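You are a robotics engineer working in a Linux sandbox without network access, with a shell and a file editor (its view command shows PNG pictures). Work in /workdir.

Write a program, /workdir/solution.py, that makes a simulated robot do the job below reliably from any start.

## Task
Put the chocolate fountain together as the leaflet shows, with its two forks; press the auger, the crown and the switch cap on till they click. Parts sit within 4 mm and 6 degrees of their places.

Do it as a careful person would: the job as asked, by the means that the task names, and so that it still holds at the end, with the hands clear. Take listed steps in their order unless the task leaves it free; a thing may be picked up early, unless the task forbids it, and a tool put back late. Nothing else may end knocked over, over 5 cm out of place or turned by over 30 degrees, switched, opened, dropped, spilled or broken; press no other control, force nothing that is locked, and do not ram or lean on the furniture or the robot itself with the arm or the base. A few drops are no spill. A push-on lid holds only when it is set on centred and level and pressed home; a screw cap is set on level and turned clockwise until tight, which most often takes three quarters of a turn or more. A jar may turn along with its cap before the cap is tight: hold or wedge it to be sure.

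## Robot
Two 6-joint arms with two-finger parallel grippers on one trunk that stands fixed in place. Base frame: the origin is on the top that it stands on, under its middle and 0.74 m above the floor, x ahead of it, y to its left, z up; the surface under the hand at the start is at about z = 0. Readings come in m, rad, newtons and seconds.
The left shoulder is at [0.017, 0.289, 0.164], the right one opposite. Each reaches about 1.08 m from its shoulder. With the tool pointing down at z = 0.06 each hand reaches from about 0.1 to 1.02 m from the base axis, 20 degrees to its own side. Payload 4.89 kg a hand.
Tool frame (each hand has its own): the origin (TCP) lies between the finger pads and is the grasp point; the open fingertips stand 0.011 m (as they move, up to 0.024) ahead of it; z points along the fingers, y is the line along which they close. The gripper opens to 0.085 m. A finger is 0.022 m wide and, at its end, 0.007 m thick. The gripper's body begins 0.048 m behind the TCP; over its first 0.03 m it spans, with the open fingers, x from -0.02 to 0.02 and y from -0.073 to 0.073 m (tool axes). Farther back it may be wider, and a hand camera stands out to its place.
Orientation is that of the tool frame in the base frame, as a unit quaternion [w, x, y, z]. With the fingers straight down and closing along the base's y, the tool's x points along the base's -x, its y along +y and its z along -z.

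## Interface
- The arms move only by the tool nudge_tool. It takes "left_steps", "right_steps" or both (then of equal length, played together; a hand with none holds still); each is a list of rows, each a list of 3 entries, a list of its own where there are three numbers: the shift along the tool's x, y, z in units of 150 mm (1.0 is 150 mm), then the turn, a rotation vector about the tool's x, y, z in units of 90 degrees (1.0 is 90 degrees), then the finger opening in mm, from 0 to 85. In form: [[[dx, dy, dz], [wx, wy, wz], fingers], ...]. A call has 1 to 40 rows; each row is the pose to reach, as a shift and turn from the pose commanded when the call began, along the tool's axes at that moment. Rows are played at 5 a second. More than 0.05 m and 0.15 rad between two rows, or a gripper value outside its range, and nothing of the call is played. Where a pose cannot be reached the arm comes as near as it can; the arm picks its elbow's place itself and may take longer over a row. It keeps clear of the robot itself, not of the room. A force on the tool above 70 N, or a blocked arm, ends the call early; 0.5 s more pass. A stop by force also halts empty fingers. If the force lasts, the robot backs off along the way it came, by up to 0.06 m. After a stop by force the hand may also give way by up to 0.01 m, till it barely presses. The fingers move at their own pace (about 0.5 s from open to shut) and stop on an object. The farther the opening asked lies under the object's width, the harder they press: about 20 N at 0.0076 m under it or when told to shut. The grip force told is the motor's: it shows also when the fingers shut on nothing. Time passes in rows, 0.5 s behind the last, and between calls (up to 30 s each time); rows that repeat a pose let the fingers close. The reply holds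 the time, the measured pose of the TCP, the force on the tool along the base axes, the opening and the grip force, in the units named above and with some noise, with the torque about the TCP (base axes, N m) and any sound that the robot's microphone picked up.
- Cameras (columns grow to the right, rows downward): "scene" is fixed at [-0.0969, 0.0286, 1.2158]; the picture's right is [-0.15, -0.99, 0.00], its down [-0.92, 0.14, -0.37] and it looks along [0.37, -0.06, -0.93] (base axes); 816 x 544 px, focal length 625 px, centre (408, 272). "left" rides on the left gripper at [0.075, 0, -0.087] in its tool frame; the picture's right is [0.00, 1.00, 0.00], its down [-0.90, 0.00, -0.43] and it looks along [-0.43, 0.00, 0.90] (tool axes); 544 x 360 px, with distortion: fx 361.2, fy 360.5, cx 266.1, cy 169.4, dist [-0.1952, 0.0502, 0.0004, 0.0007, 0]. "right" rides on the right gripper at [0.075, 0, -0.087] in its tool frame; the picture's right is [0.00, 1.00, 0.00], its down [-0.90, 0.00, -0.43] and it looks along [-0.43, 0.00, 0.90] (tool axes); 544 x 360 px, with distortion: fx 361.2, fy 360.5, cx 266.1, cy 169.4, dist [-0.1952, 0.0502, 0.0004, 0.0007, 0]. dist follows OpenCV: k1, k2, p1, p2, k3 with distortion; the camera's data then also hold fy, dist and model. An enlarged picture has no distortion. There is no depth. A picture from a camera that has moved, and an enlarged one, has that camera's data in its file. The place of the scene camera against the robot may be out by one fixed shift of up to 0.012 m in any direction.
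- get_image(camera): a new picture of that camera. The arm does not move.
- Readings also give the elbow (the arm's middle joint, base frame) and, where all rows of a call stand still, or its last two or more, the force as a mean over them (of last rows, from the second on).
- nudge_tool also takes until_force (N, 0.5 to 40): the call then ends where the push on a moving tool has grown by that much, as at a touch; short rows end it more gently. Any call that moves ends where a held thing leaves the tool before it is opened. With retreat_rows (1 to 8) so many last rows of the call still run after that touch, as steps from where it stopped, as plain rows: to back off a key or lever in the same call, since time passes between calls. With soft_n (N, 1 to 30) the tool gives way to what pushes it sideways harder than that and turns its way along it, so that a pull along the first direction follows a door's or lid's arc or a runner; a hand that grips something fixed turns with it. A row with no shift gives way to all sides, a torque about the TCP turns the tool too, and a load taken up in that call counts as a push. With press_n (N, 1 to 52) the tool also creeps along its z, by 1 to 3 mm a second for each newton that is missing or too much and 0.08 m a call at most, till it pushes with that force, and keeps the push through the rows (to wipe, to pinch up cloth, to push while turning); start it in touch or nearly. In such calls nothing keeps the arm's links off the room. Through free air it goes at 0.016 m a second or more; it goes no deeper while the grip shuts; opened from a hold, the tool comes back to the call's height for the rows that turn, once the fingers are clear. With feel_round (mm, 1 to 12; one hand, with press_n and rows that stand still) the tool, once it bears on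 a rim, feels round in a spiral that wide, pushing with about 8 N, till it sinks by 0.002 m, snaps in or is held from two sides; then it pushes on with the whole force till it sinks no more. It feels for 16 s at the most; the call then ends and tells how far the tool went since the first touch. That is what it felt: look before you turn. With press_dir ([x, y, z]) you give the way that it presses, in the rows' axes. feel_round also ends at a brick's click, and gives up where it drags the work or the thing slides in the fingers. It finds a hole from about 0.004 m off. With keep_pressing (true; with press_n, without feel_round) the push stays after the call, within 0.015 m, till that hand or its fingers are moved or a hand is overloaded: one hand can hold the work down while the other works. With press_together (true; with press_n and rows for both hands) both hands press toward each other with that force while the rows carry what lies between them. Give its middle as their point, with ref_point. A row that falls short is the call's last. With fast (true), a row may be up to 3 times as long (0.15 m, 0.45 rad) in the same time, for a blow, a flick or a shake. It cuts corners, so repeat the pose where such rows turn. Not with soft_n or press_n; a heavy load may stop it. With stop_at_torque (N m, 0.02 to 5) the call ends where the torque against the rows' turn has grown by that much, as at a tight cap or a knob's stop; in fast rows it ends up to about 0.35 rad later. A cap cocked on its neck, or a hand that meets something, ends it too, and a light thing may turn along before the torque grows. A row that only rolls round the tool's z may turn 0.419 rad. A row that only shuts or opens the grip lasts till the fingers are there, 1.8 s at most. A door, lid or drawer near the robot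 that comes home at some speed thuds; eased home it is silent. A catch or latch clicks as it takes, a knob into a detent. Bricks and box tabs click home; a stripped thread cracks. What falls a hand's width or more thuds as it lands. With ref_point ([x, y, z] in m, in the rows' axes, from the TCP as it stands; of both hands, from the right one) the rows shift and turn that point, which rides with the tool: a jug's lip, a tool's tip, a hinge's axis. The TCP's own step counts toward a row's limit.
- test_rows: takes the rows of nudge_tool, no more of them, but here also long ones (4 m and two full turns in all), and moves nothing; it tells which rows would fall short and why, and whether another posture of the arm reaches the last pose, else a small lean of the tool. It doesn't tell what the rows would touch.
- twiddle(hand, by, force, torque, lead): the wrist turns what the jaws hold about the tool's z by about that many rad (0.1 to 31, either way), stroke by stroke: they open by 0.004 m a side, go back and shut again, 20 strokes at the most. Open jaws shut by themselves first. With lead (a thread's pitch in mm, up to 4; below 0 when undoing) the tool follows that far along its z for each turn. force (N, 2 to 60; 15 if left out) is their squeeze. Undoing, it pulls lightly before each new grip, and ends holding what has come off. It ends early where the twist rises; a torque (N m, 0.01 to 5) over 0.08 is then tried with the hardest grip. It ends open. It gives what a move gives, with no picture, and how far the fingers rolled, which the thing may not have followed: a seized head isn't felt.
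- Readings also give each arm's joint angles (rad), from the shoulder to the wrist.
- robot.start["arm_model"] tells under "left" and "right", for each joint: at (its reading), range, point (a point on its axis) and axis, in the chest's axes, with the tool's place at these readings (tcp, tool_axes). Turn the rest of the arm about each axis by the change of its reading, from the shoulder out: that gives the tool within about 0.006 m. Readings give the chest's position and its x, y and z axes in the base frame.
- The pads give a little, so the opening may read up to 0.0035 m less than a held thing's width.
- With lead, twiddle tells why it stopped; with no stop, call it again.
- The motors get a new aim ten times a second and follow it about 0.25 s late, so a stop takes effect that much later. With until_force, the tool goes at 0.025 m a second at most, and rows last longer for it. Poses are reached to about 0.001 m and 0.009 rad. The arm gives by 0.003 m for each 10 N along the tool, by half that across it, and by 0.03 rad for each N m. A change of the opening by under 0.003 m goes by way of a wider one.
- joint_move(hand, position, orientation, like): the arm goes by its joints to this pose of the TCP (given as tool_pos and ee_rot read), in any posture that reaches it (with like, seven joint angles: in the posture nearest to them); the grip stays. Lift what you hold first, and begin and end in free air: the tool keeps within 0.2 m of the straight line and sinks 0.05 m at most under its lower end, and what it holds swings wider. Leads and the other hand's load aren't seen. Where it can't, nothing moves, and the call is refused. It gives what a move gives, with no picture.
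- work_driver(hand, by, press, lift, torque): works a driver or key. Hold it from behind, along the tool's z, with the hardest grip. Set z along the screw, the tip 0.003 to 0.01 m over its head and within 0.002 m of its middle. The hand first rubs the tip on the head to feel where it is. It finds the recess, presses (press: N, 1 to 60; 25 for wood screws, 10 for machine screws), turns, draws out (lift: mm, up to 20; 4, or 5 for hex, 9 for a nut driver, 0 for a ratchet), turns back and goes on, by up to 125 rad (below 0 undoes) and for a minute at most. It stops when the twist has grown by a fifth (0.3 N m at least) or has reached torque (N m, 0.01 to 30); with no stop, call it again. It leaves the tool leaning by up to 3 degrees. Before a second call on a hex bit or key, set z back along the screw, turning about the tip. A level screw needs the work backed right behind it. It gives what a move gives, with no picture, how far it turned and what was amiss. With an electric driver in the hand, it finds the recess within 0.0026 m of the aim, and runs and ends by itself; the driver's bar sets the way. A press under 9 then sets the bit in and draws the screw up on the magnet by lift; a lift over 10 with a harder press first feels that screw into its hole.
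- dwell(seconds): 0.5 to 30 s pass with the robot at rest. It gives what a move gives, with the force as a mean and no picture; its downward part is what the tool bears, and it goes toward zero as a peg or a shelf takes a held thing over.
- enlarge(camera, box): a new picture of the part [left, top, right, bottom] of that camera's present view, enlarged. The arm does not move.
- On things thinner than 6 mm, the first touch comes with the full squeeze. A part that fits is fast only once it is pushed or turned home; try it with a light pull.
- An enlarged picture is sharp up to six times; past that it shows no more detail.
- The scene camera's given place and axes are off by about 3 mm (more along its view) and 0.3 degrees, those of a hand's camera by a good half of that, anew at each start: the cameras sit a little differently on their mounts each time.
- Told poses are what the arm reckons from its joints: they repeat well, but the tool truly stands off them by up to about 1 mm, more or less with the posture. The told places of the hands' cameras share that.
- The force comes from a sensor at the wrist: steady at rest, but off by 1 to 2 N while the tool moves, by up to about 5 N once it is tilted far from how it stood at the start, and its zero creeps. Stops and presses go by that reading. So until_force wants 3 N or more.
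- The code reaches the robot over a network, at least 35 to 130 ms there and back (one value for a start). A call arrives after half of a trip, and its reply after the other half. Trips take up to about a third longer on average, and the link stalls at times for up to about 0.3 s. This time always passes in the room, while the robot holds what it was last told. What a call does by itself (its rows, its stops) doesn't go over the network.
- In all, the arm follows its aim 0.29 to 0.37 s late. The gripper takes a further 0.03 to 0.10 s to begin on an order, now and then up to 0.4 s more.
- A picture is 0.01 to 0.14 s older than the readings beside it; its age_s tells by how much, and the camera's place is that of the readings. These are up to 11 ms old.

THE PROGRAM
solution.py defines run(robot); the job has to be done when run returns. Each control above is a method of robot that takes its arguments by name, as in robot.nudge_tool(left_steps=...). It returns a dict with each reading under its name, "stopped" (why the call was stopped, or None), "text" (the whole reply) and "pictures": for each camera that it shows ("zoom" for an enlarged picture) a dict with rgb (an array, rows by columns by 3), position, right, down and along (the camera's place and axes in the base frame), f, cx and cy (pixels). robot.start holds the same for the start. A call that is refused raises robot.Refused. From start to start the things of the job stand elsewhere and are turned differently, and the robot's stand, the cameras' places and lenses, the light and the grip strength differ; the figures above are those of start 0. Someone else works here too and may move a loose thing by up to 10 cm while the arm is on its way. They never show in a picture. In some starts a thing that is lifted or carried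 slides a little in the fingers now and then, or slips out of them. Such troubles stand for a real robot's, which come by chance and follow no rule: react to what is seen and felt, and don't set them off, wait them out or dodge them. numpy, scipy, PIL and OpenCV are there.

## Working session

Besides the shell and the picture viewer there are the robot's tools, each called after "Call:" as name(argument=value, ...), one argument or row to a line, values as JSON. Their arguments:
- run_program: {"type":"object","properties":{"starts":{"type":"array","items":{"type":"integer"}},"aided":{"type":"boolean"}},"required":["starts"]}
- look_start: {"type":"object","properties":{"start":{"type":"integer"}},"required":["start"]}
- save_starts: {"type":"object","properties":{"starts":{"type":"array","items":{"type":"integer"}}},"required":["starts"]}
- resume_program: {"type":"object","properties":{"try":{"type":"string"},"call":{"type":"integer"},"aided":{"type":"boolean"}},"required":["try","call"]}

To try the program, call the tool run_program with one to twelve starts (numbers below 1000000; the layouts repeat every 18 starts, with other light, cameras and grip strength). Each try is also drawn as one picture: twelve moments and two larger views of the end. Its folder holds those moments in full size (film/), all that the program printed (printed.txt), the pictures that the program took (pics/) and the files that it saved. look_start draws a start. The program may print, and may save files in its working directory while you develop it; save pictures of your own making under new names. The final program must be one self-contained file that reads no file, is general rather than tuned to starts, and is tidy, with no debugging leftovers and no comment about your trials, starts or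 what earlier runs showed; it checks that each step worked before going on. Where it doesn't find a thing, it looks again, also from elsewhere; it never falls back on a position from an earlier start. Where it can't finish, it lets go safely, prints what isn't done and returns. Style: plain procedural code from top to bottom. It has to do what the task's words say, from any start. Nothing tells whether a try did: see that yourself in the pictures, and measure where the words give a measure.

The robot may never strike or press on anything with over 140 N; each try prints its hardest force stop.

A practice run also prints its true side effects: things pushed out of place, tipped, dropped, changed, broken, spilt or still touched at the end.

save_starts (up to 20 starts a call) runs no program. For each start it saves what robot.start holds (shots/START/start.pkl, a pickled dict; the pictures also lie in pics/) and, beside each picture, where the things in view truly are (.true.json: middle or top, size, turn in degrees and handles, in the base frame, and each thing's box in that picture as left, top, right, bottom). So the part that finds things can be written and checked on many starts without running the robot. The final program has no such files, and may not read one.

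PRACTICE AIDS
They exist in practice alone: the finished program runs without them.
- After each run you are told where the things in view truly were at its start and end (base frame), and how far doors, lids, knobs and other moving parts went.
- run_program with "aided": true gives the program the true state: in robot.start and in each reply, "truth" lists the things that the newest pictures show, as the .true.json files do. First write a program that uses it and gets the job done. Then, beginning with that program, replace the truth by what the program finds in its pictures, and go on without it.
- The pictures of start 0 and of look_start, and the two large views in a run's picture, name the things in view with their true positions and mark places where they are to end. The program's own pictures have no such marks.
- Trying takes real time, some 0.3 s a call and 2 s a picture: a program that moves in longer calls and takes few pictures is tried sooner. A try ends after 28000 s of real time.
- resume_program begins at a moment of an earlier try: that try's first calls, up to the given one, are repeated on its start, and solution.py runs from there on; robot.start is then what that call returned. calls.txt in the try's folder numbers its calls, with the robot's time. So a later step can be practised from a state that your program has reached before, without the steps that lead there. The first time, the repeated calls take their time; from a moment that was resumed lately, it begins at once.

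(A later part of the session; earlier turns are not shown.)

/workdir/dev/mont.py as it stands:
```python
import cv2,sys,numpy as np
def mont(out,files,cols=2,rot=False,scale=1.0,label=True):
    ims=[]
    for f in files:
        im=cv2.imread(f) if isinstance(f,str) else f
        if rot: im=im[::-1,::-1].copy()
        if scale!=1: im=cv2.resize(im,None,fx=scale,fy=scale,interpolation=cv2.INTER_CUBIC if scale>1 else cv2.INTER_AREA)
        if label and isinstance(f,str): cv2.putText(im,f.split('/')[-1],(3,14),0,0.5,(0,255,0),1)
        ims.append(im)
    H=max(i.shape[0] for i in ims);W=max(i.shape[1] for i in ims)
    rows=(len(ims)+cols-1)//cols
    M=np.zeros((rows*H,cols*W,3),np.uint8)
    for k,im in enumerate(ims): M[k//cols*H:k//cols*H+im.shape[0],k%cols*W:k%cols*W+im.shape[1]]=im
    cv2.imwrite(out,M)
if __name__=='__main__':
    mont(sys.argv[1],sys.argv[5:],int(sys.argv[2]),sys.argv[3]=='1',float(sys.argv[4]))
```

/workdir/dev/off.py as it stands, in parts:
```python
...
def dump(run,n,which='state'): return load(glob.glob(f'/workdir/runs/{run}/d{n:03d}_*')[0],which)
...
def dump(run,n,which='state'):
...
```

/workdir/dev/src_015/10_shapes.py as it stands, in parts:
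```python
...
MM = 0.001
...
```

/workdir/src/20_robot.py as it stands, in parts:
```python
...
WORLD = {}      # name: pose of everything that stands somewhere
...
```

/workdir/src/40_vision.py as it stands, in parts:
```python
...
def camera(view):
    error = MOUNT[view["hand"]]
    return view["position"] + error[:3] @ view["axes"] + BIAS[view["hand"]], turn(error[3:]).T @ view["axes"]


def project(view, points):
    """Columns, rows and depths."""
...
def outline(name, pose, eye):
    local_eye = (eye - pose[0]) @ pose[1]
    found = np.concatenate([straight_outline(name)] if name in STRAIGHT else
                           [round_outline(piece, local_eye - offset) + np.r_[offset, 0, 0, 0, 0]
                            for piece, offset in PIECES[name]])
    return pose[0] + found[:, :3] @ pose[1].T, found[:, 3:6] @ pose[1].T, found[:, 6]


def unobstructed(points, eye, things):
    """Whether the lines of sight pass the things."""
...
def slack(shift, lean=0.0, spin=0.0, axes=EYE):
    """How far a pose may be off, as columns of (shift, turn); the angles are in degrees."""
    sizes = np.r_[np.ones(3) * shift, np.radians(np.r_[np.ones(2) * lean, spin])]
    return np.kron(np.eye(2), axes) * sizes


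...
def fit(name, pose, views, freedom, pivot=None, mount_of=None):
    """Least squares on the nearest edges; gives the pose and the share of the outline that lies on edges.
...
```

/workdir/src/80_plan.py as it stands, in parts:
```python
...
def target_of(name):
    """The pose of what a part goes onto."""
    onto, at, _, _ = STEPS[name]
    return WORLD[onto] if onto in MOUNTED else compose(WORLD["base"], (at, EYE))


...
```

Call:
run_program(
  starts=[80,81,82,83,84,85,86,87,88,89,90,91],
)

```text
start 80: the program ran to its end; ended at 680 s after 381 calls; force stops 0; side effects: none; picture: runs/016_start80/film.png
truly, at the start (base frame, m): fountain basin middle [0.263, 0.299, 0.032], turned 160.0 degrees; fountain tower middle [0.418, 0.262, 0.08], turned 144.0 degrees; large tier middle [0.197, -0.281, 0.031], turned -20.0 degrees; middle tier middle [0.544, 0.294, 0.025], turned -130.0 degrees; small tier middle [0.443, -0.17, 0.031], turned -90.0 degrees; dipping fork middle [0.379, -0.28, 0.075], turned -90.0 degrees; dipping fork middle [0.429, -0.34, 0.075], turned -90.0 degrees; auger middle [0.468, -0.255, 0.078], turned -90.0 degrees; fountain crown middle [0.465, 0.016, 0.027], turned -105.0 degrees; fountain leaflet middle [0.641, -0.082, 0.133], turned -89.0 degrees; fountain base middle [0.333, -0.01, 0.056], turned -90.0 degrees; walnut board middle [0.353, -0.01, 0.033], turned -90.0 degrees
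truly, at the end (base frame, m): fountain basin middle [0.333, -0.009, 0.09], turned 160.0 degrees; fountain tower middle [0.333, -0.01, 0.142], turned 144.0 degrees; large tier middle [0.334, -0.01, 0.123], turned -20.0 degrees; middle tier middle [0.334, -0.01, 0.153], turned -170.0 degrees; small tier middle [0.334, -0.01, 0.181], turned -90.0 degrees; dipping fork middle [0.309, -0.116, 0.089], turned -90.0 degrees; dipping fork middle [0.359, -0.117, 0.089], turned -90.0 degrees; auger middle [0.333, -0.009, 0.148], turned -90.0 degrees; fountain crown middle [0.333, -0.01, 0.211], turned -105.0 degrees; switch cap middle [0.333, 0.097, 0.04], turned 13.0 degrees
The fountain is put together.

start 81: the program ran to its end; ended at 739 s after 407 calls; force stops 0; side effects: none; picture: runs/016_start81/film.png
truly, at the start (base frame, m): fountain basin middle [0.212, 0.272, 0.032], turned 179.0 degrees; fountain tower middle [0.419, 0.366, 0.08], turned -18.0 degrees; large tier middle [0.331, -0.35, 0.027], turned 81.0 degrees; middle tier middle [0.482, 0.237, 0.031], turned -91.0 degrees; small tier middle [0.471, -0.056, 0.031], turned -30.0 degrees; dipping fork middle [0.379, -0.23, 0.075], turned -90.0 degrees; dipping fork middle [0.429, -0.29, 0.075], turned -90.0 degrees; auger middle [0.468, -0.205, 0.078], turned -90.0 degrees; fountain crown middle [0.168, -0.015, 0.021], turned 84.0 degrees; switch cap middle [0.354, -0.133, 0.024], turned 97.0 degrees; fountain leaflet middle [0.649, 0.059, 0.133], turned -90.0 degrees; fountain base middle [0.333, 0.04, 0.056], turned -90.0 degrees; walnut board middle [0.353, 0.04, 0.033], turned -90.0 degrees
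truly, at the end (base frame, m): fountain basin middle [0.332, 0.039, 0.09], turned 179.0 degrees; fountain tower middle [0.333, 0.04, 0.142], turned -68.0 degrees; large tier middle [0.333, 0.04, 0.123], turned 74.0 degrees; middle tier middle [0.334, 0.04, 0.153], turned -90.0 degrees; small tier middle [0.333, 0.04, 0.181], turned -30.0 degrees; dipping fork middle [0.31, -0.068, 0.089], turned -90.0 degrees; dipping fork middle [0.356, -0.068, 0.089], turned -90.0 degrees; auger middle [0.333, 0.04, 0.148], turned -90.0 degrees; fountain crown middle [0.333, 0.04, 0.211], turned -58.0 degrees; switch cap middle [0.333, 0.146, 0.04], turned 97.0 degrees
The fountain is put together.

start 82: the program ran to its end; ended at 720 s after 388 calls; force stops 0; side effects: none; picture: runs/016_start82/film.png
truly, at the start (base frame, m): fountain basin middle [0.331, 0.386, 0.032], turned -126.0 degrees; fountain tower middle [0.648, 0.316, 0.02], turned 92.0 degrees; large tier middle [0.236, -0.203, 0.031], turned -34.0 degrees; middle tier middle [0.451, 0.21, 0.031], turned -90.0 degrees; small tier middle [0.503, -0.292, 0.031], turned 106.0 degrees; dipping fork middle [0.379, -0.23, 0.075], turned -90.0 degrees; dipping fork middle [0.429, -0.29, 0.075], turned -90.0 degrees; auger middle [0.468, -0.205, 0.078], turned -90.0 degrees; fountain crown middle [0.468, -0.02, 0.027], turned -90.0 degrees; switch cap middle [0.233, 0.055, 0.024], turned -62.0 degrees; fountain leaflet middle [0.64, 0.024, 0.133], turned -88.0 degrees; fountain base middle [0.333, 0.04, 0.056], turned -90.0 degrees; walnut board middle [0.353, 0.04, 0.033], turned -90.0 degrees
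truly, at the end (base frame, m): fountain basin middle [0.332, 0.039, 0.09], turned -65.0 degrees; large tier middle [0.332, 0.039, 0.123], turned -94.0 degrees; middle tier middle [0.333, 0.04, 0.153], turned -90.0 degrees; small tier middle [0.332, 0.04, 0.181], turned 106.0 degrees; dipping fork middle [0.31, -0.068, 0.089], turned -90.0 degrees; dipping fork middle [0.356, -0.069, 0.089], turned -90.0 degrees; fountain crown middle [0.332, 0.039, 0.211], turned -89.0 degrees; switch cap middle [0.332, 0.145, 0.04], turned -62.0 degrees
The fountain is put together.

start 83: the program ran to its end; ended at 604 s after 339 calls; force stops 0; side effects: none; picture: runs/016_start83/film.png
truly, at the start (base frame, m): fountain basin middle [0.226, 0.265, 0.032], turned -64.0 degrees; fountain tower middle [0.451, 0.286, 0.08], turned 28.0 degrees; middle tier middle [0.446, 0.177, 0.031], turned 10.0 degrees; small tier middle [0.522, -0.427, 0.025], turned 121.0 degrees; dipping fork middle [0.379, -0.33, 0.075], turned -90.0 degrees; dipping fork middle [0.429, -0.39, 0.075], turned -90.0 degrees; auger middle [0.468, -0.305, 0.078], turned -90.0 degrees; fountain crown middle [0.482, -0.082, 0.027], turned -23.0 degrees; switch cap middle [0.507, 0.032, 0.024], turned -165.0 degrees; fountain leaflet middle [0.636, -0.074, 0.133], turned -90.0 degrees; fountain base middle [0.333, -0.06, 0.056], turned -90.0 degrees; walnut board middle [0.353, -0.06, 0.033], turned -90.0 degrees
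truly, at the end (base frame, m): fountain basin middle [0.333, -0.059, 0.09], turned -64.0 degrees; fountain tower middle [0.334, -0.06, 0.142], turned -21.0 degrees; large tier middle [0.334, -0.059, 0.123], turned -94.0 degrees; middle tier middle [0.334, -0.06, 0.153], turned 10.0 degrees; small tier middle [0.334, -0.06, 0.181], turned 171.0 degrees; dipping fork middle [0.31, -0.168, 0.089], turned -90.0 degrees; dipping fork middle [0.359, -0.168, 0.089], turned -90.0 degrees; auger middle [0.333, -0.06, 0.148], turned -50.0 degrees; fountain crown middle [0.334, -0.06, 0.211], turned -24.0 degrees
The fountain is put together.

start 84: the program ran to its end; ended at 696 s after 376 calls; force stops 0; side effects: none; picture: runs/016_start84/film.png
truly, at the start (base frame, m): fountain basin middle [0.205, 0.225, 0.032], turned 95.0 degrees; fountain tower middle [0.374, 0.27, 0.08], turned -68.0 degrees; large tier middle [0.217, -0.311, 0.031], turned 150.0 degrees; middle tier middle [0.474, 0.081, 0.031], turned 10.0 degrees; small tier middle [0.514, -0.431, 0.025], turned -131.0 degrees; dipping fork middle [0.379, -0.33, 0.075], turned -90.0 degrees; dipping fork middle [0.429, -0.39, 0.075], turned -90.0 degrees; auger middle [0.468, -0.305, 0.078], turned -90.0 degrees; fountain crown middle [0.485, -0.085, 0.027], turned 5.0 degrees; switch cap middle [0.533, 0.194, 0.013], turned 90.0 degrees; fountain leaflet middle [0.64, -0.06, 0.133], turned -90.0 degrees; fountain base middle [0.333, -0.06, 0.056], turned -90.0 degrees; walnut board middle [0.353, -0.06, 0.033], turned -90.0 degrees
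truly, at the end (base frame, m): fountain basin middle [0.333, -0.06, 0.09], turned 95.0 degrees; fountain tower middle [0.334, -0.06, 0.142], turned -68.0 degrees; large tier middle [0.334, -0.061, 0.123], turned 150.0 degrees; middle tier middle [0.334, -0.06, 0.153], turned 10.0 degrees; small tier middle [0.334, -0.061, 0.181], turned -81.0 degrees; dipping fork middle [0.311, -0.168, 0.089], turned -89.0 degrees; dipping fork middle [0.357, -0.167, 0.089], turned -91.0 degrees; auger middle [0.333, -0.06, 0.148], turned -49.0 degrees; fountain crown middle [0.334, -0.06, 0.211], turned 5.0 degrees; switch cap middle [0.333, 0.046, 0.04], turned 22.0 degrees
The fountain is put together.

start 85: the program ran to its end; ended at 639 s after 366 calls; force stops 0; side effects: none; picture: runs/016_start85/film.png
truly, at the start (base frame, m): fountain basin middle [0.222, 0.206, 0.032], turned -130.0 degrees; fountain tower middle [0.501, 0.224, 0.08], turned -113.0 degrees; large tier middle [0.267, -0.356, 0.031], turned -42.0 degrees; middle tier middle [0.476, 0.036, 0.031], turned -100.0 degrees; small tier middle [0.443, -0.22, 0.031], turned -90.0 degrees; dipping fork middle [0.379, -0.33, 0.075], turned -90.0 degrees; dipping fork middle [0.43, -0.39, 0.075], turned -90.0 degrees; auger middle [0.468, -0.305, 0.078], turned -90.0 degrees; fountain crown middle [0.465, -0.098, 0.027], turned 12.0 degrees; switch cap middle [0.42, -0.339, 0.024], turned 75.0 degrees; fountain base middle [0.333, -0.06, 0.056], turned -90.0 degrees; walnut board middle [0.353, -0.06, 0.033], turned -90.0 degrees; fountain leaflet middle [0.642, -0.044, 0.133], turned -89.0 degrees
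truly, at the end (base frame, m): fountain basin middle [0.333, -0.06, 0.09], turned -81.0 degrees; fountain tower middle [0.334, -0.06, 0.142], turned -153.0 degrees; large tier middle [0.334, -0.061, 0.123], turned -42.0 degrees; middle tier middle [0.334, -0.06, 0.153], turned -100.0 degrees; small tier middle [0.334, -0.06, 0.181], turned -91.0 degrees; dipping fork middle [0.308, -0.169, 0.089], turned -90.0 degrees; dipping fork middle [0.358, -0.168, 0.089], turned -91.0 degrees; auger middle [0.333, -0.06, 0.148], turned -41.0 degrees; fountain crown middle [0.334, -0.06, 0.211], turned 11.0 degrees
The fountain is put together.

start 86: the program ran to its end; ended at 620 s after 342 calls; force stops 0; side effects: none; picture: runs/016_start86/film.png
truly, at the start (base frame, m): fountain basin middle [0.181, 0.243, 0.032], turned -69.0 degrees; fountain tower middle [0.395, 0.33, 0.08], turned -103.0 degrees; large tier middle [0.125, -0.188, 0.028], turned -4.0 degrees; middle tier middle [0.401, 0.16, 0.031], turned -90.0 degrees; small tier middle [0.393, -0.17, 0.031], turned -90.0 degrees; dipping fork middle [0.329, -0.28, 0.075], turned -90.0 degrees; dipping fork middle [0.379, -0.34, 0.075], turned -90.0 degrees; auger middle [0.418, -0.255, 0.078], turned -90.0 degrees; fountain crown middle [0.13, -0.054, 0.02], turned -118.0 degrees; switch cap middle [0.442, 0.255, 0.024], turned 84.0 degrees; fountain leaflet middle [0.589, -0.033, 0.133], turned -94.0 degrees; fountain base middle [0.283, -0.01, 0.056], turned -90.0 degrees; walnut board middle [0.303, -0.01, 0.033], turned -90.0 degrees
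truly, at the end (base frame, m): fountain basin middle [0.283, -0.01, 0.09], turned -9.0 degrees; fountain tower middle [0.283, -0.01, 0.142], turned -104.0 degrees; large tier middle [0.283, -0.01, 0.123], turned -4.0 degrees; middle tier middle [0.283, -0.01, 0.153], turned -90.0 degrees; small tier middle [0.283, -0.01, 0.181], turned -90.0 degrees; dipping fork middle [0.26, -0.117, 0.089], turned -90.0 degrees; dipping fork middle [0.307, -0.118, 0.089], turned -80.0 degrees; auger middle [0.283, -0.01, 0.148], turned -90.0 degrees; fountain crown middle [0.283, -0.01, 0.211], turned -123.0 degrees; switch cap middle [0.283, 0.096, 0.04], turned 84.0 degrees
The fountain is put together.

start 87: the program ran to its end; ended at 845 s after 479 calls; force stops 0; side effects: none; picture: runs/016_start87/film.png
truly, at the start (base frame, m): fountain basin middle [0.243, 0.323, 0.032], turned -157.0 degrees; fountain tower middle [0.494, 0.336, 0.08], turned -52.0 degrees; large tier middle [0.271, -0.251, 0.031], turned 26.0 degrees; middle tier middle [0.451, 0.21, 0.031], turned -90.0 degrees; small tier middle [0.483, -0.125, 0.031], turned 171.0 degrees; dipping fork middle [0.379, -0.23, 0.075], turned -90.0 degrees; dipping fork middle [0.429, -0.29, 0.075], turned -90.0 degrees; auger middle [0.468, -0.205, 0.078], turned -90.0 degrees; fountain crown middle [0.474, 0.103, 0.027], turned 96.0 degrees; fountain leaflet middle [0.645, 0.027, 0.133], turned -89.0 degrees; fountain base middle [0.333, 0.04, 0.056], turned -90.0 degrees; walnut board middle [0.353, 0.04, 0.033], turned -90.0 degrees
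truly, at the end (base frame, m): fountain basin middle [0.332, 0.04, 0.09], turned -157.0 degrees; large tier middle [0.332, 0.039, 0.123], turned 25.0 degrees; middle tier middle [0.333, 0.039, 0.153], turned -90.0 degrees; small tier middle [0.333, 0.039, 0.181], turned 171.0 degrees; dipping fork middle [0.309, -0.067, 0.089], turned -90.0 degrees; dipping fork middle [0.358, -0.068, 0.089], turned -89.0 degrees; fountain crown middle [0.333, 0.039, 0.211], turned 95.0 degrees
The fountain is put together.

start 88: the program ran to its end; ended at 700 s after 378 calls; force stops 0; side effects: none; picture: runs/016_start88/film.png
truly, at the start (base frame, m): fountain basin middle [0.309, 0.384, 0.032], turned -98.0 degrees; fountain tower middle [0.477, 0.408, 0.08], turned -115.0 degrees; middle tier middle [0.451, 0.21, 0.031], turned -90.0 degrees; small tier middle [0.467, -0.369, 0.016], turned 108.0 degrees; dipping fork middle [0.379, -0.23, 0.075], turned -90.0 degrees; dipping fork middle [0.429, -0.29, 0.075], turned -90.0 degrees; auger middle [0.468, -0.205, 0.078], turned -90.0 degrees; fountain crown middle [0.491, -0.275, 0.027], turned 77.0 degrees; switch cap middle [0.354, -0.179, 0.024], turned 10.0 degrees; fountain leaflet middle [0.645, 0.057, 0.133], turned -90.0 degrees; fountain base middle [0.333, 0.04, 0.056], turned -90.0 degrees; walnut board middle [0.353, 0.04, 0.033], turned -90.0 degrees
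truly, at the end (base frame, m): fountain basin middle [0.333, 0.04, 0.09], turned -98.0 degrees; fountain tower middle [0.333, 0.039, 0.142], turned -174.0 degrees; large tier middle [0.333, 0.039, 0.123], turned 145.0 degrees; middle tier middle [0.333, 0.039, 0.153], turned -91.0 degrees; small tier middle [0.333, 0.04, 0.181], turned 108.0 degrees; dipping fork middle [0.307, -0.068, 0.089], turned -90.0 degrees; dipping fork middle [0.356, -0.069, 0.089], turned -90.0 degrees; auger middle [0.333, 0.04, 0.148], turned -60.0 degrees; fountain crown middle [0.333, 0.039, 0.211], turned 76.0 degrees; switch cap middle [0.333, 0.146, 0.04], turned 9.0 degrees
The fountain is put together.

start 89: the program ran to its end; ended at 642 s after 357 calls; force stops 0; side effects: none; picture: runs/016_start89/film.png
truly, at the start (base frame, m): fountain basin middle [0.243, 0.276, 0.032], turned 18.0 degrees; fountain tower middle [0.537, 0.264, 0.065], turned 75.0 degrees; large tier middle [0.162, -0.276, 0.026], turned -118.0 degrees; middle tier middle [0.451, 0.153, 0.031], turned 110.0 degrees; small tier middle [0.443, -0.22, 0.031], turned -90.0 degrees; dipping fork middle [0.379, -0.33, 0.075], turned -90.0 degrees; dipping fork middle [0.43, -0.39, 0.075], turned -90.0 degrees; auger middle [0.468, -0.305, 0.078], turned -90.0 degrees; fountain crown middle [0.369, -0.403, 0.027], turned -78.0 degrees; switch cap middle [0.176, -0.029, 0.009], turned 105.0 degrees; fountain base middle [0.333, -0.06, 0.056], turned -90.0 degrees; walnut board middle [0.353, -0.06, 0.033], turned -90.0 degrees; fountain leaflet middle [0.638, -0.135, 0.133], turned -93.0 degrees
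truly, at the end (base frame, m): fountain basin middle [0.333, -0.06, 0.09], turned 18.0 degrees; fountain tower middle [0.334, -0.06, 0.142], turned 25.0 degrees; large tier middle [0.334, -0.061, 0.123], turned -119.0 degrees; middle tier middle [0.334, -0.06, 0.153], turned 110.0 degrees; small tier middle [0.334, -0.06, 0.181], turned -90.0 degrees; dipping fork middle [0.31, -0.168, 0.089], turned -90.0 degrees; dipping fork middle [0.359, -0.168, 0.089], turned -91.0 degrees; auger middle [0.333, -0.06, 0.148], turned -50.0 degrees; fountain crown middle [0.334, -0.06, 0.211], turned 1.0 degrees; switch cap middle [0.333, 0.046, 0.04], turned -115.0 degrees
The fountain is put together.

start 90: the program ran to its end; ended at 601 s after 337 calls; force stops 0; side effects: none; picture: runs/016_start90/film.png
truly, at the start (base frame, m): fountain basin middle [0.246, 0.383, 0.032], turned 72.0 degrees; fountain tower middle [0.451, 0.316, 0.08], turned -111.0 degrees; large tier middle [0.138, -0.181, 0.03], turned -101.0 degrees; middle tier middle [0.419, 0.172, 0.031], turned -87.0 degrees; small tier middle [0.304, -0.35, 0.026], turned 58.0 degrees; dipping fork middle [0.329, -0.23, 0.075], turned -90.0 degrees; dipping fork middle [0.379, -0.29, 0.075], turned -90.0 degrees; auger middle [0.418, -0.205, 0.078], turned -90.0 degrees; fountain crown middle [0.15, 0.016, 0.027], turned -169.0 degrees; switch cap middle [0.307, -0.176, 0.024], turned -10.0 degrees; fountain leaflet middle [0.597, 0.048, 0.133], turned -89.0 degrees; fountain base middle [0.283, 0.04, 0.056], turned -90.0 degrees; walnut board middle [0.303, 0.04, 0.033], turned -90.0 degrees
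truly, at the end (base frame, m): fountain basin middle [0.283, 0.04, 0.09], turned 71.0 degrees; fountain tower middle [0.284, 0.04, 0.142], turned -151.0 degrees; large tier middle [0.284, 0.04, 0.123], turned -101.0 degrees; middle tier middle [0.284, 0.04, 0.153], turned -87.0 degrees; small tier middle [0.284, 0.04, 0.181], turned 59.0 degrees; dipping fork middle [0.258, -0.067, 0.089], turned -90.0 degrees; dipping fork middle [0.306, -0.068, 0.089], turned -70.0 degrees; auger middle [0.283, 0.04, 0.148], turned -91.0 degrees; fountain crown middle [0.284, 0.04, 0.211], turned -78.0 degrees; switch cap middle [0.283, 0.146, 0.04], turned -10.0 degrees
The fountain is put together.

start 91: the program ran to its end; ended at 616 s after 340 calls; force stops 0; side effects: none; picture: runs/016_start91/film.png
truly, at the start (base frame, m): fountain basin middle [0.239, 0.285, 0.032], turned 175.0 degrees; fountain tower middle [0.458, 0.287, 0.08], turned -80.0 degrees; large tier middle [0.263, -0.255, 0.031], turned 33.0 degrees; middle tier middle [0.47, 0.174, 0.031], turned 90.0 degrees; small tier middle [0.557, -0.249, 0.016], turned 43.0 degrees; dipping fork middle [0.379, -0.23, 0.075], turned -90.0 degrees; dipping fork middle [0.429, -0.29, 0.075], turned -90.0 degrees; auger middle [0.468, -0.205, 0.078], turned -90.0 degrees; fountain crown middle [0.491, 0.015, 0.027], turned -14.0 degrees; switch cap middle [0.369, -0.129, 0.024], turned -141.0 degrees; fountain leaflet middle [0.641, 0.035, 0.133], turned -88.0 degrees; fountain base middle [0.333, 0.04, 0.056], turned -90.0 degrees; walnut board middle [0.353, 0.04, 0.033], turned -90.0 degrees
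truly, at the end (base frame, m): fountain basin middle [0.333, 0.039, 0.09], turned 175.0 degrees; fountain tower middle [0.334, 0.039, 0.142], turned -120.0 degrees; large tier middle [0.334, 0.039, 0.123], turned -48.0 degrees; middle tier middle [0.334, 0.039, 0.153], turned 91.0 degrees; small tier middle [0.333, 0.04, 0.181], turned 42.0 degrees; dipping fork middle [0.308, -0.068, 0.089], turned -90.0 degrees; dipping fork middle [0.357, -0.069, 0.089], turned -89.0 degrees; fountain crown middle [0.334, 0.039, 0.211], turned -15.0 degrees
The fountain is put together.
```

```bash
cd /workdir && python3 dev/sum.py 016 | cut -c1-170 | grep -v "until_force': 6} \[... *\.\|stopped in row 3[0-9]" | head -120
```

```text
--- 016_start80
 185  348   bear_down  6N left 38.9 at [-0.3  0. ] F [-0.9 -1.2 -2.4] stop [] 
 187  351    bear_down  4N left 38.5 at [-0.3  0.1] F [-0.9 -1.2 -1.6] stop [] 
 190  356    bear_down  4N left 23.0 at [-0.1  0.3] F [-0.4  0.1  0.9] stop [] 
 190  356   poke_round  from 38.9 to 23.0 by [-0.5 -0.9  0. ] free [-0.7 -0.2 -0. ] 
 192  358    bear_down  4N left 23.0 at [-0.1  0.2] F [-0.6  0.   0.6] stop [] 
 213  387   poke_round  from 23.0 to -0.1 by [-0.5 -0.9  0. ] free [-0.7 -0.2 -0. ] 
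 213  387  insert  True off [-0.8 -1.6 -0.1]  pokes 9
 381  680 cpu 80 s
--- 016_start81
 183  330  take #34 large tier False open 60.4/48.2 F0 large tier q0.23 d[ 0.5 -0.7 -0.6] | large tier q0.20 d[-0.5 -0.3  0.6] | large tier q0.08 d[ 0.5 -0.9  0. ] 
 189  337  examine #35 right large tier False mid [ 330.6 -351.    27.3] t11.6: r-0.01 q0.05 t10, r0.06 q0.12 t138, r0.05 q0.11 t139, r0.05 q0.08 t15, r0.04 q0.10 t32, r0
 198  348  look_round #36 large tier ['0.76 [ 257.4 -408.    15.1] t0.0', '0.72 [ 257.7 -407.7   17.5] t1.1', '0.33 [ 257.6 -407.4   26.8] t176.8', '0.29 [ 258.5 -407.2  
 299  530  examine #58 left crown True mid [167.3 -15.7  21.2] t75.0: r0.36 q0.70 t74, r0.36 q0.70 t74, r0.21 q0.30 t109, r0.20 q0.30 t147, r0.10 q0.27 t114, r0.13 q0.21 
 299  530  next_plan #59 crown: crown left -1.1 tilt -80 goal [ 444.1 -133.5   33.2] t75.0 (16s)
 314  579   bear_down  4N left 6.7 at [ 0.8 -0.1] F [0. 1. 0.] stop [] 
 318  588  set_down  True [ 444.1 -133.5   33.2] t75.0 
 332  608  examine #63 right crown True mid [ 450.5 -142.9   36.2] t75.0: r0.35 q0.46 t75, r0.30 q0.35 t80, r0.21 q0.22 t72, r0.20 q0.27 t127, r0.26 q0.34 t111, r0.20 q0.
 348  638  insert  True off [ 0.4 -0.3 -0.2]  pokes 1
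 407  739 cpu 115 s
--- 016_start82
 158  284  examine #25 left tower True mid [647.1 316.1  20.1] t95.0: r0.25 q0.25 t87, r0.47 q0.46 t96, r0.46 q0.46 t96, r0.25 q0.31 t86, r0.08 q0.17 t95, r0.27 q0.25 t86
 158  284  next_plan #26 tower: tower left -0.1 tilt -100 goal [226.8 297.6  40.8] t95.0 (7s)
 173  316   bear_down  4N left 8.6 at [0.5 0.3] F [0.1 0.4 0.1] stop ['heard: snap'] 
 177  326  set_down  True [226.8 297.6  40.8] t95.0 
 189  347  examine #30 left tower True mid [292.7 297.5  35.1] t95.0: r0.45 q0.58 t96, r0.45 q0.58 t96, r0.45 q0.58 t96, r0.21 q0.22 t95, r0.14 q0.26 t96, r0.19 q0.25 t98
 206  391   bear_down  6N left 30.7 at [0.5 0.5] F [ 1.4  1.4 -1.3] stop [] 
 208  395    bear_down  4N left 21.7 at [0.5 0.3] F [ 1.6  4.4 -0.8] stop [] 
 208  395   poke_round  from 30.7 to 21.7 by [0. 0. 0.] free [ 0.6  0.7 -0. ] 
 210  398    bear_down  4N left 16.4 at [0.9 0.3] F [ 0.8  2.  -1.3] stop [] 
 210  398   poke_round  from 21.7 to 16.4 by [0. 0. 0.] free [ 0.6  0.7 -0. ] 
 212  400   poke_round  from 16.4 to 11.9 by [0. 0. 0.] free [ 0.6  0.7 -0. ] 
 214  403   poke_round  from 11.9 to 6.4 by [0. 0. 0.] free [ 0.6  0.7 -0. ] 
 219  410   poke_round  from 6.4 to 1.8 by [0.5 0.9 0. ] free [ 0.6  0.7 -0. ] 
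 219  410  insert  True off [0.5 0.8 1.8]  pokes 6
 388  720 cpu 93 s
--- 016_start83
 339  604 cpu 84 s
--- 016_start84
  79  161  examine #4 left cap True mid [533.2 194.1  13. ] t90.0: r0.42 q0.58 t96, r0.44 q0.57 t95, r0.43 q0.73 t87, r0.43 q0.53 t46, r0.25 q0.34 t28, r0.47 q0.62 t94, r
  79  161  next_plan #5 cap: cap right -1.1 tilt 90 goal [499.3 246.5  28. ] t90.0 (15s)
  96  215   bear_down  4N left 7.7 at [ 0.4 -0.2] F [ 0.6 -0.1  1. ] stop [] 
 100  223  set_down  True [499.3 246.5  28. ] t90.0 
 114  242  examine #9 right cap True mid [494.2 242.1  28. ] t90.0: r0.55 q0.77 t85, r0.45 q0.58 t96, r0.47 q0.53 t66, r0.47 q0.54 t66, r0.42 q0.48 t41, r0.44 q0.58 t96, 
 114  242  next_plan #10 cap: cap right -0.5 tilt 60 goal None 
 121  254   check_grip #11 True grip [-14.2   0.   31.6] ty55.4 tx-0.1 cap q0.63 d[-0.9 -0.9 -0.6] | cap q0.83 d[-0.5 -0.4  0.4] 
 131  271   bear_down  10N left -2.8 at [-0.2 -0.1] F [-2.7 -0.2  0.2] stop ['heard: snap'] 
 131  271  insert  True off [-0.2 -0.1 -2.8]  pokes 1
 376  696 cpu 102 s
--- 016_start85
  70  128  next_plan #5 cap: auger right -0.2 tilt 0 goal [ 110.7 -160.     0. ] t0.0 (8s)
  76  145  next_plan #7 cap: auger right -0.2 tilt 0 goal [ 110.7 -160.     0. ] t0.0 (8s)
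  91  176   bear_down  4N left 8.4 at [-0.5  0.1] F [ 0.3 -1.3  0.1] stop [] 
  93  180  set_down  True [ 110.7 -160.     0. ] t0.0 
 121  230   bear_down  20N left -5.2 at [ 0.4 -0.2] F [ 0.3  0.2 -0.2] stop ['heard: snap'] 
 121  230  insert  True off [ 0.2 -0.3 -5.2]  pokes 1
 275  495  seat_seen #58 seat [333.8 -60.  165. ] t0.0 off [-0.  -0.1  0. ] tower q0.31 d[-0.  -0.1  0. ] | tower q0.30 d[-0.2 -0.4  0. ] 
 283  509  seen_seated #59 small tier True small tier q0.35 d[ 0.2 -0.4  0.1] 
 366  639 cpu 90 s
--- 016_start86
 271  498  examine #53 left crown True mid [130.3 -53.8  19.9] t34.5: r0.63 q0.71 t35, r0.63 q0.71 t35, r0.33 q0.30 t154, r0.31 q0.25 t69, r0.33 q0.30 t155, r0.59 q0.71 t
 271  498  next_plan #54 crown: crown left -0.9 tilt 60 goal None 
 342  620 cpu 84 s
--- 016_start87
  78  144  examine #4 left cap True mid [135.1  53.7  13. ] t90.0: r0.42 q0.78 t85, r0.42 q0.78 t85, r0.30 q0.33 t26, r0.34 q0.51 t36, r0.32 q0.33 t50, r0.31 q0.54 t91, r
  78  144  next_plan #5 cap: cap left -1.5 tilt -50 goal [213.7 186.7  28. ] t90.0 (18s)
  85  177   check_grip #6 True grip [-3.3 -0.  30.9] ty-47.8 tx-0.0 cap q0.65 d[-0.2 -0.5 -0. ] | cap q0.86 d[-0.2  0.2 -0.1] 
  97  202  set_down  True [213.7 186.7  28. ] t90.0 
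 109  221  examine #9 left cap True mid [213.9 177.8  28. ] t90.0: r0.42 q0.75 t88, r0.40 q0.62 t91, r0.42 q0.75 t88, r0.29 q0.31 t39, r0.23 q0.23 t157, r0.40 q0.60 t91, 
 109  221  next_plan #10 cap: cap left -0.6 tilt -30 goal None 
 120  245  seat_seen #14 seat [333.7 148.3  31.5] t0.0 off [0.7 2.5 0. ] switch q0.56 d[0.7 2.5 0.3] | switch q0.54 d[-0.1 -0.3  0.1] 
 125  252   bear_down  4N left 9.0 at [-0.5 -0. ] F [1.7 1.2 0. ] stop [] 
 127  254    bear_down  4N left 9.0 at [-0.6 -0. ] F [1.7 1.3 0.1] stop [] 
 130  257    bear_down  4N left 9.0 at [ 0.6 -0.4] F [1.8 1.4 0. ] stop [] 
 151  283    bear_down  4N left 9.1 at [-0.9 -0.5] F [2.  0.9 0. ] stop [] 
 181  320    bear_down  4N left 9.0 at [-0.2  0.3] F [2.3 1.1 0.5] stop [] 
 193  335   poke_round  from 9.0 to 1.6 by [-0.6 -1.9  0. ] free [ 1.9  1.3 -0. ] 
 194  337  insert  True off [-1.3 -2.7  0. ]  pokes 23
 218  379  seat_seen #21 seat [332.   39.7  73. ] t0.0 off [-1.9 -2.6  0. ] motor q0.35 d[-0.1  0.2  0. ] | motor q0.54 d[-1.  -0.7 -0. ] 
 292  518  take #39 large tier False open 60.1/48.2 F0 large tier q0.88 d[ 0.  -0.1  0.5] | large tier q0.22 d[ 0.8 -0.3  0.7] | large tier q0.09 d[0.5 0.4 0. ] 
 302  535  examine #40 left large tier False mid [ 271.4 -251.3   31. ] t0.0: r0.01 q0.03 t3, r0.03 q0.07 t157, r0.06 q0.11 t135, r0.03 q0.06 t162, r0.04 q0.06 t2, r0.02 
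 315  553  look_round #41 large tier ['0.77 [ 275.  -169.9   30.3] t0.0', '0.68 [ 273.7 -169.6   33.6] t1.6', '0.58 [ 275.1 -171.4   35.1] t3.8', '0.30 [ 274.6 -170.5   4
 479  845 cpu 108 s
--- 016_start88
  90  183   bear_down  4N left 5.4 at [0.1 0.2] F [-1.   1.7 -0.7] stop [] 
  92  186   poke_round  from 5.4 to 0.2 by [0. 0. 0.] free [0.3 0.9 0. ] 
  93  187  insert  True off [-0.6  0.1 -1.3]  pokes 1
 221  423  take #41 middle tier False open 55.2/43.4 F0 middle tier q0.81 d[0.1 0.  0.8] | middle tier q0.20 d[0.2 0.  0.3] | middle tier q0.77 d[-0.5 -0.2  0. ] 
 227  432  examine #42 left middle tier False mid [452.1 210.3  31. ] t0.0: r0.02 q0.03 t4, r0.06 q0.08 t125, r0.05 q0.07 t121, r0.06 q0.08 t51, r0.05 q0.07 t119, r0.03 q
 236  445  look_round #43 middle tier ['0.78 [366.2 257.3  31.9] t1.1', '0.78 [366.1 257.3  31.1] t0.0', '0.78 [366.4 257.2  32.1] t1.2', '0.33 [366.2 255.4  44.7] t10.6'
 343  636  seen_seated #71 green fork False green fork q0.21 d[ 0.  -0.1 -0.1] 
 378  700 cpu 97 s
--- 016_start89
  91  182   bear_down  4N left 6.9 at [-0.6  0.3] F [-0.5  0.6  0.8] stop [] 
  93  184    bear_down  4N left 7.2 at [-0.1  0.3] F [-0.5  0.4  1. ] stop [] 
  96  188    bear_down  4N left 6.5 at [0.1 0.4] F [ 0.1  1.1 -0.3] stop [] 
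 108  203   poke_round  from 6.9 to 0.8 by [-1.6  1.2  0. ] free [-0.1  0.1  0. ] 
 109  204  insert  True off [-1.3  0.9 -0.3]  pokes 6
 357  642 cpu 80 s
--- 016_start90
  94  178   bear_down  4N left 5.4 at [-0.3 -0.3] F [ 0.6 -0.3  0.6] stop [] 
  96  180   poke_round  from 5.4 to -0.5 by [0. 0. 0.] free [0.8 0.1 0. ] 
  97  182  insert  True off [-0.5  0.2 -1.6]  pokes 1
 264  474  next_plan #54 crown: crown left -0.7 tilt 0 goal None 
 337  601 cpu 89 s
--- 016_start91
 340  616 cpu 79 s
```

```bash
cd /workdir && cat dev/show.py | head -50; sed -n '/next_plan #10/,/bear_down/p' runs/016_start87/log.txt | cut -c1-220; grep calibrate runs/016_start87/log.txt | cut -c1-200; python3 dev/show.py 2 1 016_start87:14 016_start87:21
```

```text
exec(open('/workdir/dev/off.py').read())
# show.py cols scale run:n[:k] ...
ims=[]
for a in sys.argv[3:]:
    run,n,*k=a.split(':'); d=dump(run,int(n))
    V=d['views'] if not k else [d['views'][int(j)] for j in k[0].split(',')]
    for v in V:
        im=draw(v,all_things(),scale=float(sys.argv[2])); cv2.putText(im,a,(3,14),0,0.5,(0,255,255),1); ims.append(im)
mont('tmp/a.png',ims,int(sys.argv[1]))
 109  221  next_plan #10 cap: cap left -0.6 tilt -30 goal None 
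 116  234   check_grip #11 True grip [ 3.4  0.2 28.3] ty-29.9 tx-0.0 cap q0.71 d[ 0.2 -0.1 -0. ] | cap q0.79 d[-0.2  0.4 -0.4] 
 117  236  take #12 cap True open 25.6/26.0 F44 cap q0.71 d[0.2 0.  0. ] | cap q0.71 d[ 0.2 -0.1 -0. ] | cap q0.79 d[-0.2  0.4 -0.4] 
 120  245  check_grip #13 True grip [ 3.   0.7 28. ] ty-29.9 tx-0.0 cap q0.67 d[-0.3  0.4  0.5] | cap q0.64 d[-0.6  0.5  0.3] | cap q0.46 d[-0.3 -0.   0.8] 
 120  245  seat_seen #14 seat [333.7 148.3  31.5] t0.0 off [0.7 2.5 0. ] switch q0.56 d[0.7 2.5 0.3] | switch q0.54 d[-0.1 -0.3  0.1] 
 125  252   bear_down  4N left 9.0 at [-0.5 -0. ] F [1.7 1.2 0. ] stop [] 
  47   77 calibrate #2 left mount [ 0.8 -0.8  0.6  1.7 -1.3  2.8] bias [ 0.   0.  -0.6] base [333.1  39.8  15. ] t0.0 base q0.56 d[-0.1  0.1  0.3] 
  64  108 calibrate #3 right mount [0.6 2.7 2.3 4.8 3.2 1.4] bias [ 0.4  0.2 -0.9] base [333.1  39.8  15. ] t0.0 base q0.59 d[-0.1  0.1  0. ] 
```

View /workdir/tmp/a.png

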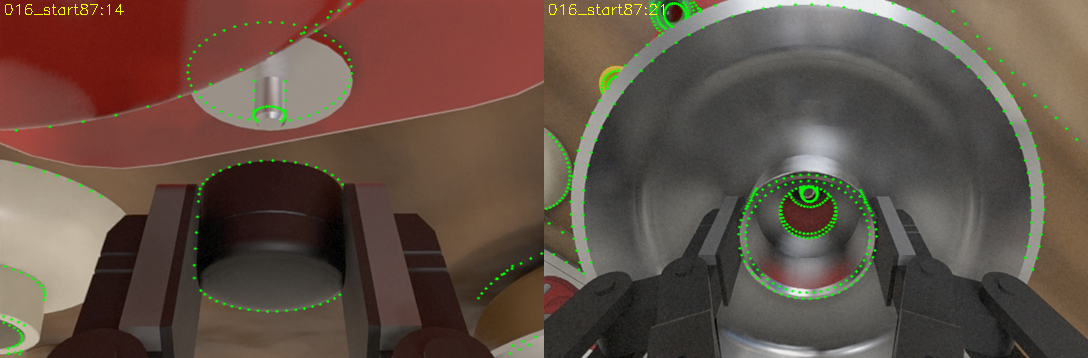

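```bash
cd /workdir && cat dev/off.py | head -40; export OMP_NUM_THREADS=1 OPENBLAS_NUM_THREADS=1; python3 - <<'E'
exec(open('/workdir/dev/off.py').read())
d=dump('016_start87',14); v=d['views'][0]
t=target_of('cap'); print(t[0], WORLD['base'][0])
f,q=fit('switch',t,[v],slack([0.8*MM,0.8*MM,0.2*MM])); print(f[0]-t[0],q)
ims=[]
for p in (t,f):
    im=cv2.resize(v['rgb'][:180,150:390,::-1],None,fx=3,fy=3,interpolation=cv2.INTER_CUBIC)
    pts,_,w=outline('switch',p,camera(v)[0]); c,r,_=project(v,pts); ok=unobstructed(pts,camera(v)[0],{'base':WORLD['base']})
    for a,b,o in zip(c,r,ok): cv2.circle(im,(int((a-150+.5)*3),int((b+.5)*3)),2,(0,255,0) if o else (255,0,0),-1)
    ims.append(im)
cv2.imwrite('tmp/a.png',np.hstack(ims))
E
```

```text
import glob,json,pickle,time,sys,os
for f in sorted(glob.glob('/workdir/src/*.py')): exec(compile(open(f).read(),f,'exec'))
sys.path.insert(0,'/workdir/dev')
from mont import mont
np.set_printoptions(precision=4,suppress=True,linewidth=170)
ARM_FOOT.update(left=np.array([0.06,0.42,0.164]),right=np.array([0.06,-0.42,0.164]))
ASKED.update(left=0.085,right=0.085)
def reset():
    WORLD.clear(); HELD.clear(); WORLD.update(table=(NOWHERE,EYE),mast=(NOWHERE,EYE))
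    for h in SIDE: MOUNT[h]=np.zeros(6); BIAS[h]=np.zeros(3)
def set_arm(h,q):
    p,A=tool_poses(h,q); NOW[h+'_tool_pos']=p[0]; NOW[h+'_ee_rot']=np.roll(Rotation.from_matrix(A[0]).as_quat(),1); NOW[h+'_joint angles']=np.insert(q,2,0); NOW[h+'_opening']=0.085
def file_view(f,hand=None):
    hand=hand or ('left' if 'left' in f else 'right')
    c={k:(np.array(v) if isinstance(v,list) else v) for k,v in json.load(open(f[:-4]+'.json')).items()}
    c['rgb']=cv2.imread(f)[...,::-1].copy()
    A=np.array([c['right'],c['down'],c['along']]).T@CAMERA_AXES
    set_arm(hand,solve_joints(hand,(c['position']-A@CAMERA_AT,A))[0]); set_arm(OTHER[hand],np.array([0,-.55,1.75,1.2,1.57,0]))
    return view_from(hand,c)
def draw(view,things,mask=False):
    im=(255*(view['rgb'][...,::-1]/255.)**0.75).astype(np.uint8).copy()
    if mask: im[view['blocked']<1,0]=160
    for n,p in things:
        if n not in PIECES and n not in STRAIGHT or n=='mast': continue
        P=outline(n,p,camera(view)[0])[0]; u,v,d=project(view,P); k=in_sight(view,u,v,d)
        for a,b in zip(u[k],v[k]): cv2.circle(im,(int(a*16),int(b*16)),9,(0,255,0),-1,cv2.LINE_AA,4)
    return im
NAMES={'fountain basin':'basin','fountain tower':'tower','fountain crown':'crown','switch cap':'cap','fountain base':'base','walnut board':'board','fountain leaflet':'leaflet'}
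def truth(s):
    T={}
    for c in ['scene','left','right']:
        for t in json.load(open(f'/workdir/shots/{s%18}/pics/000_{c}.true.json'))['things']:
            T[NAMES.get(t['name'],t['name'])+(str(t['centre']) if 'fork' in t['name'] else '')]=t
    fk=sorted([k for k in T if 'fork' in k],key=lambda k:T[k]['centre'][0])
    if len(fk)==2: T['green fork'],T['yellow fork']=T.pop(fk[0]),T.pop(fk[1])
    return T
def load(path,which='state'):
    if not os.path.exists(path): path=glob.glob(path+'*')[0]
    d=pickle.load(open(path,'rb'))
    for k,v in d[which].items():
[0.3329 0.1458 0.015 ] [0.3331 0.0398 0.015 ]
[0.0007 0.0025 0.0003] 0.5551969940140083
```

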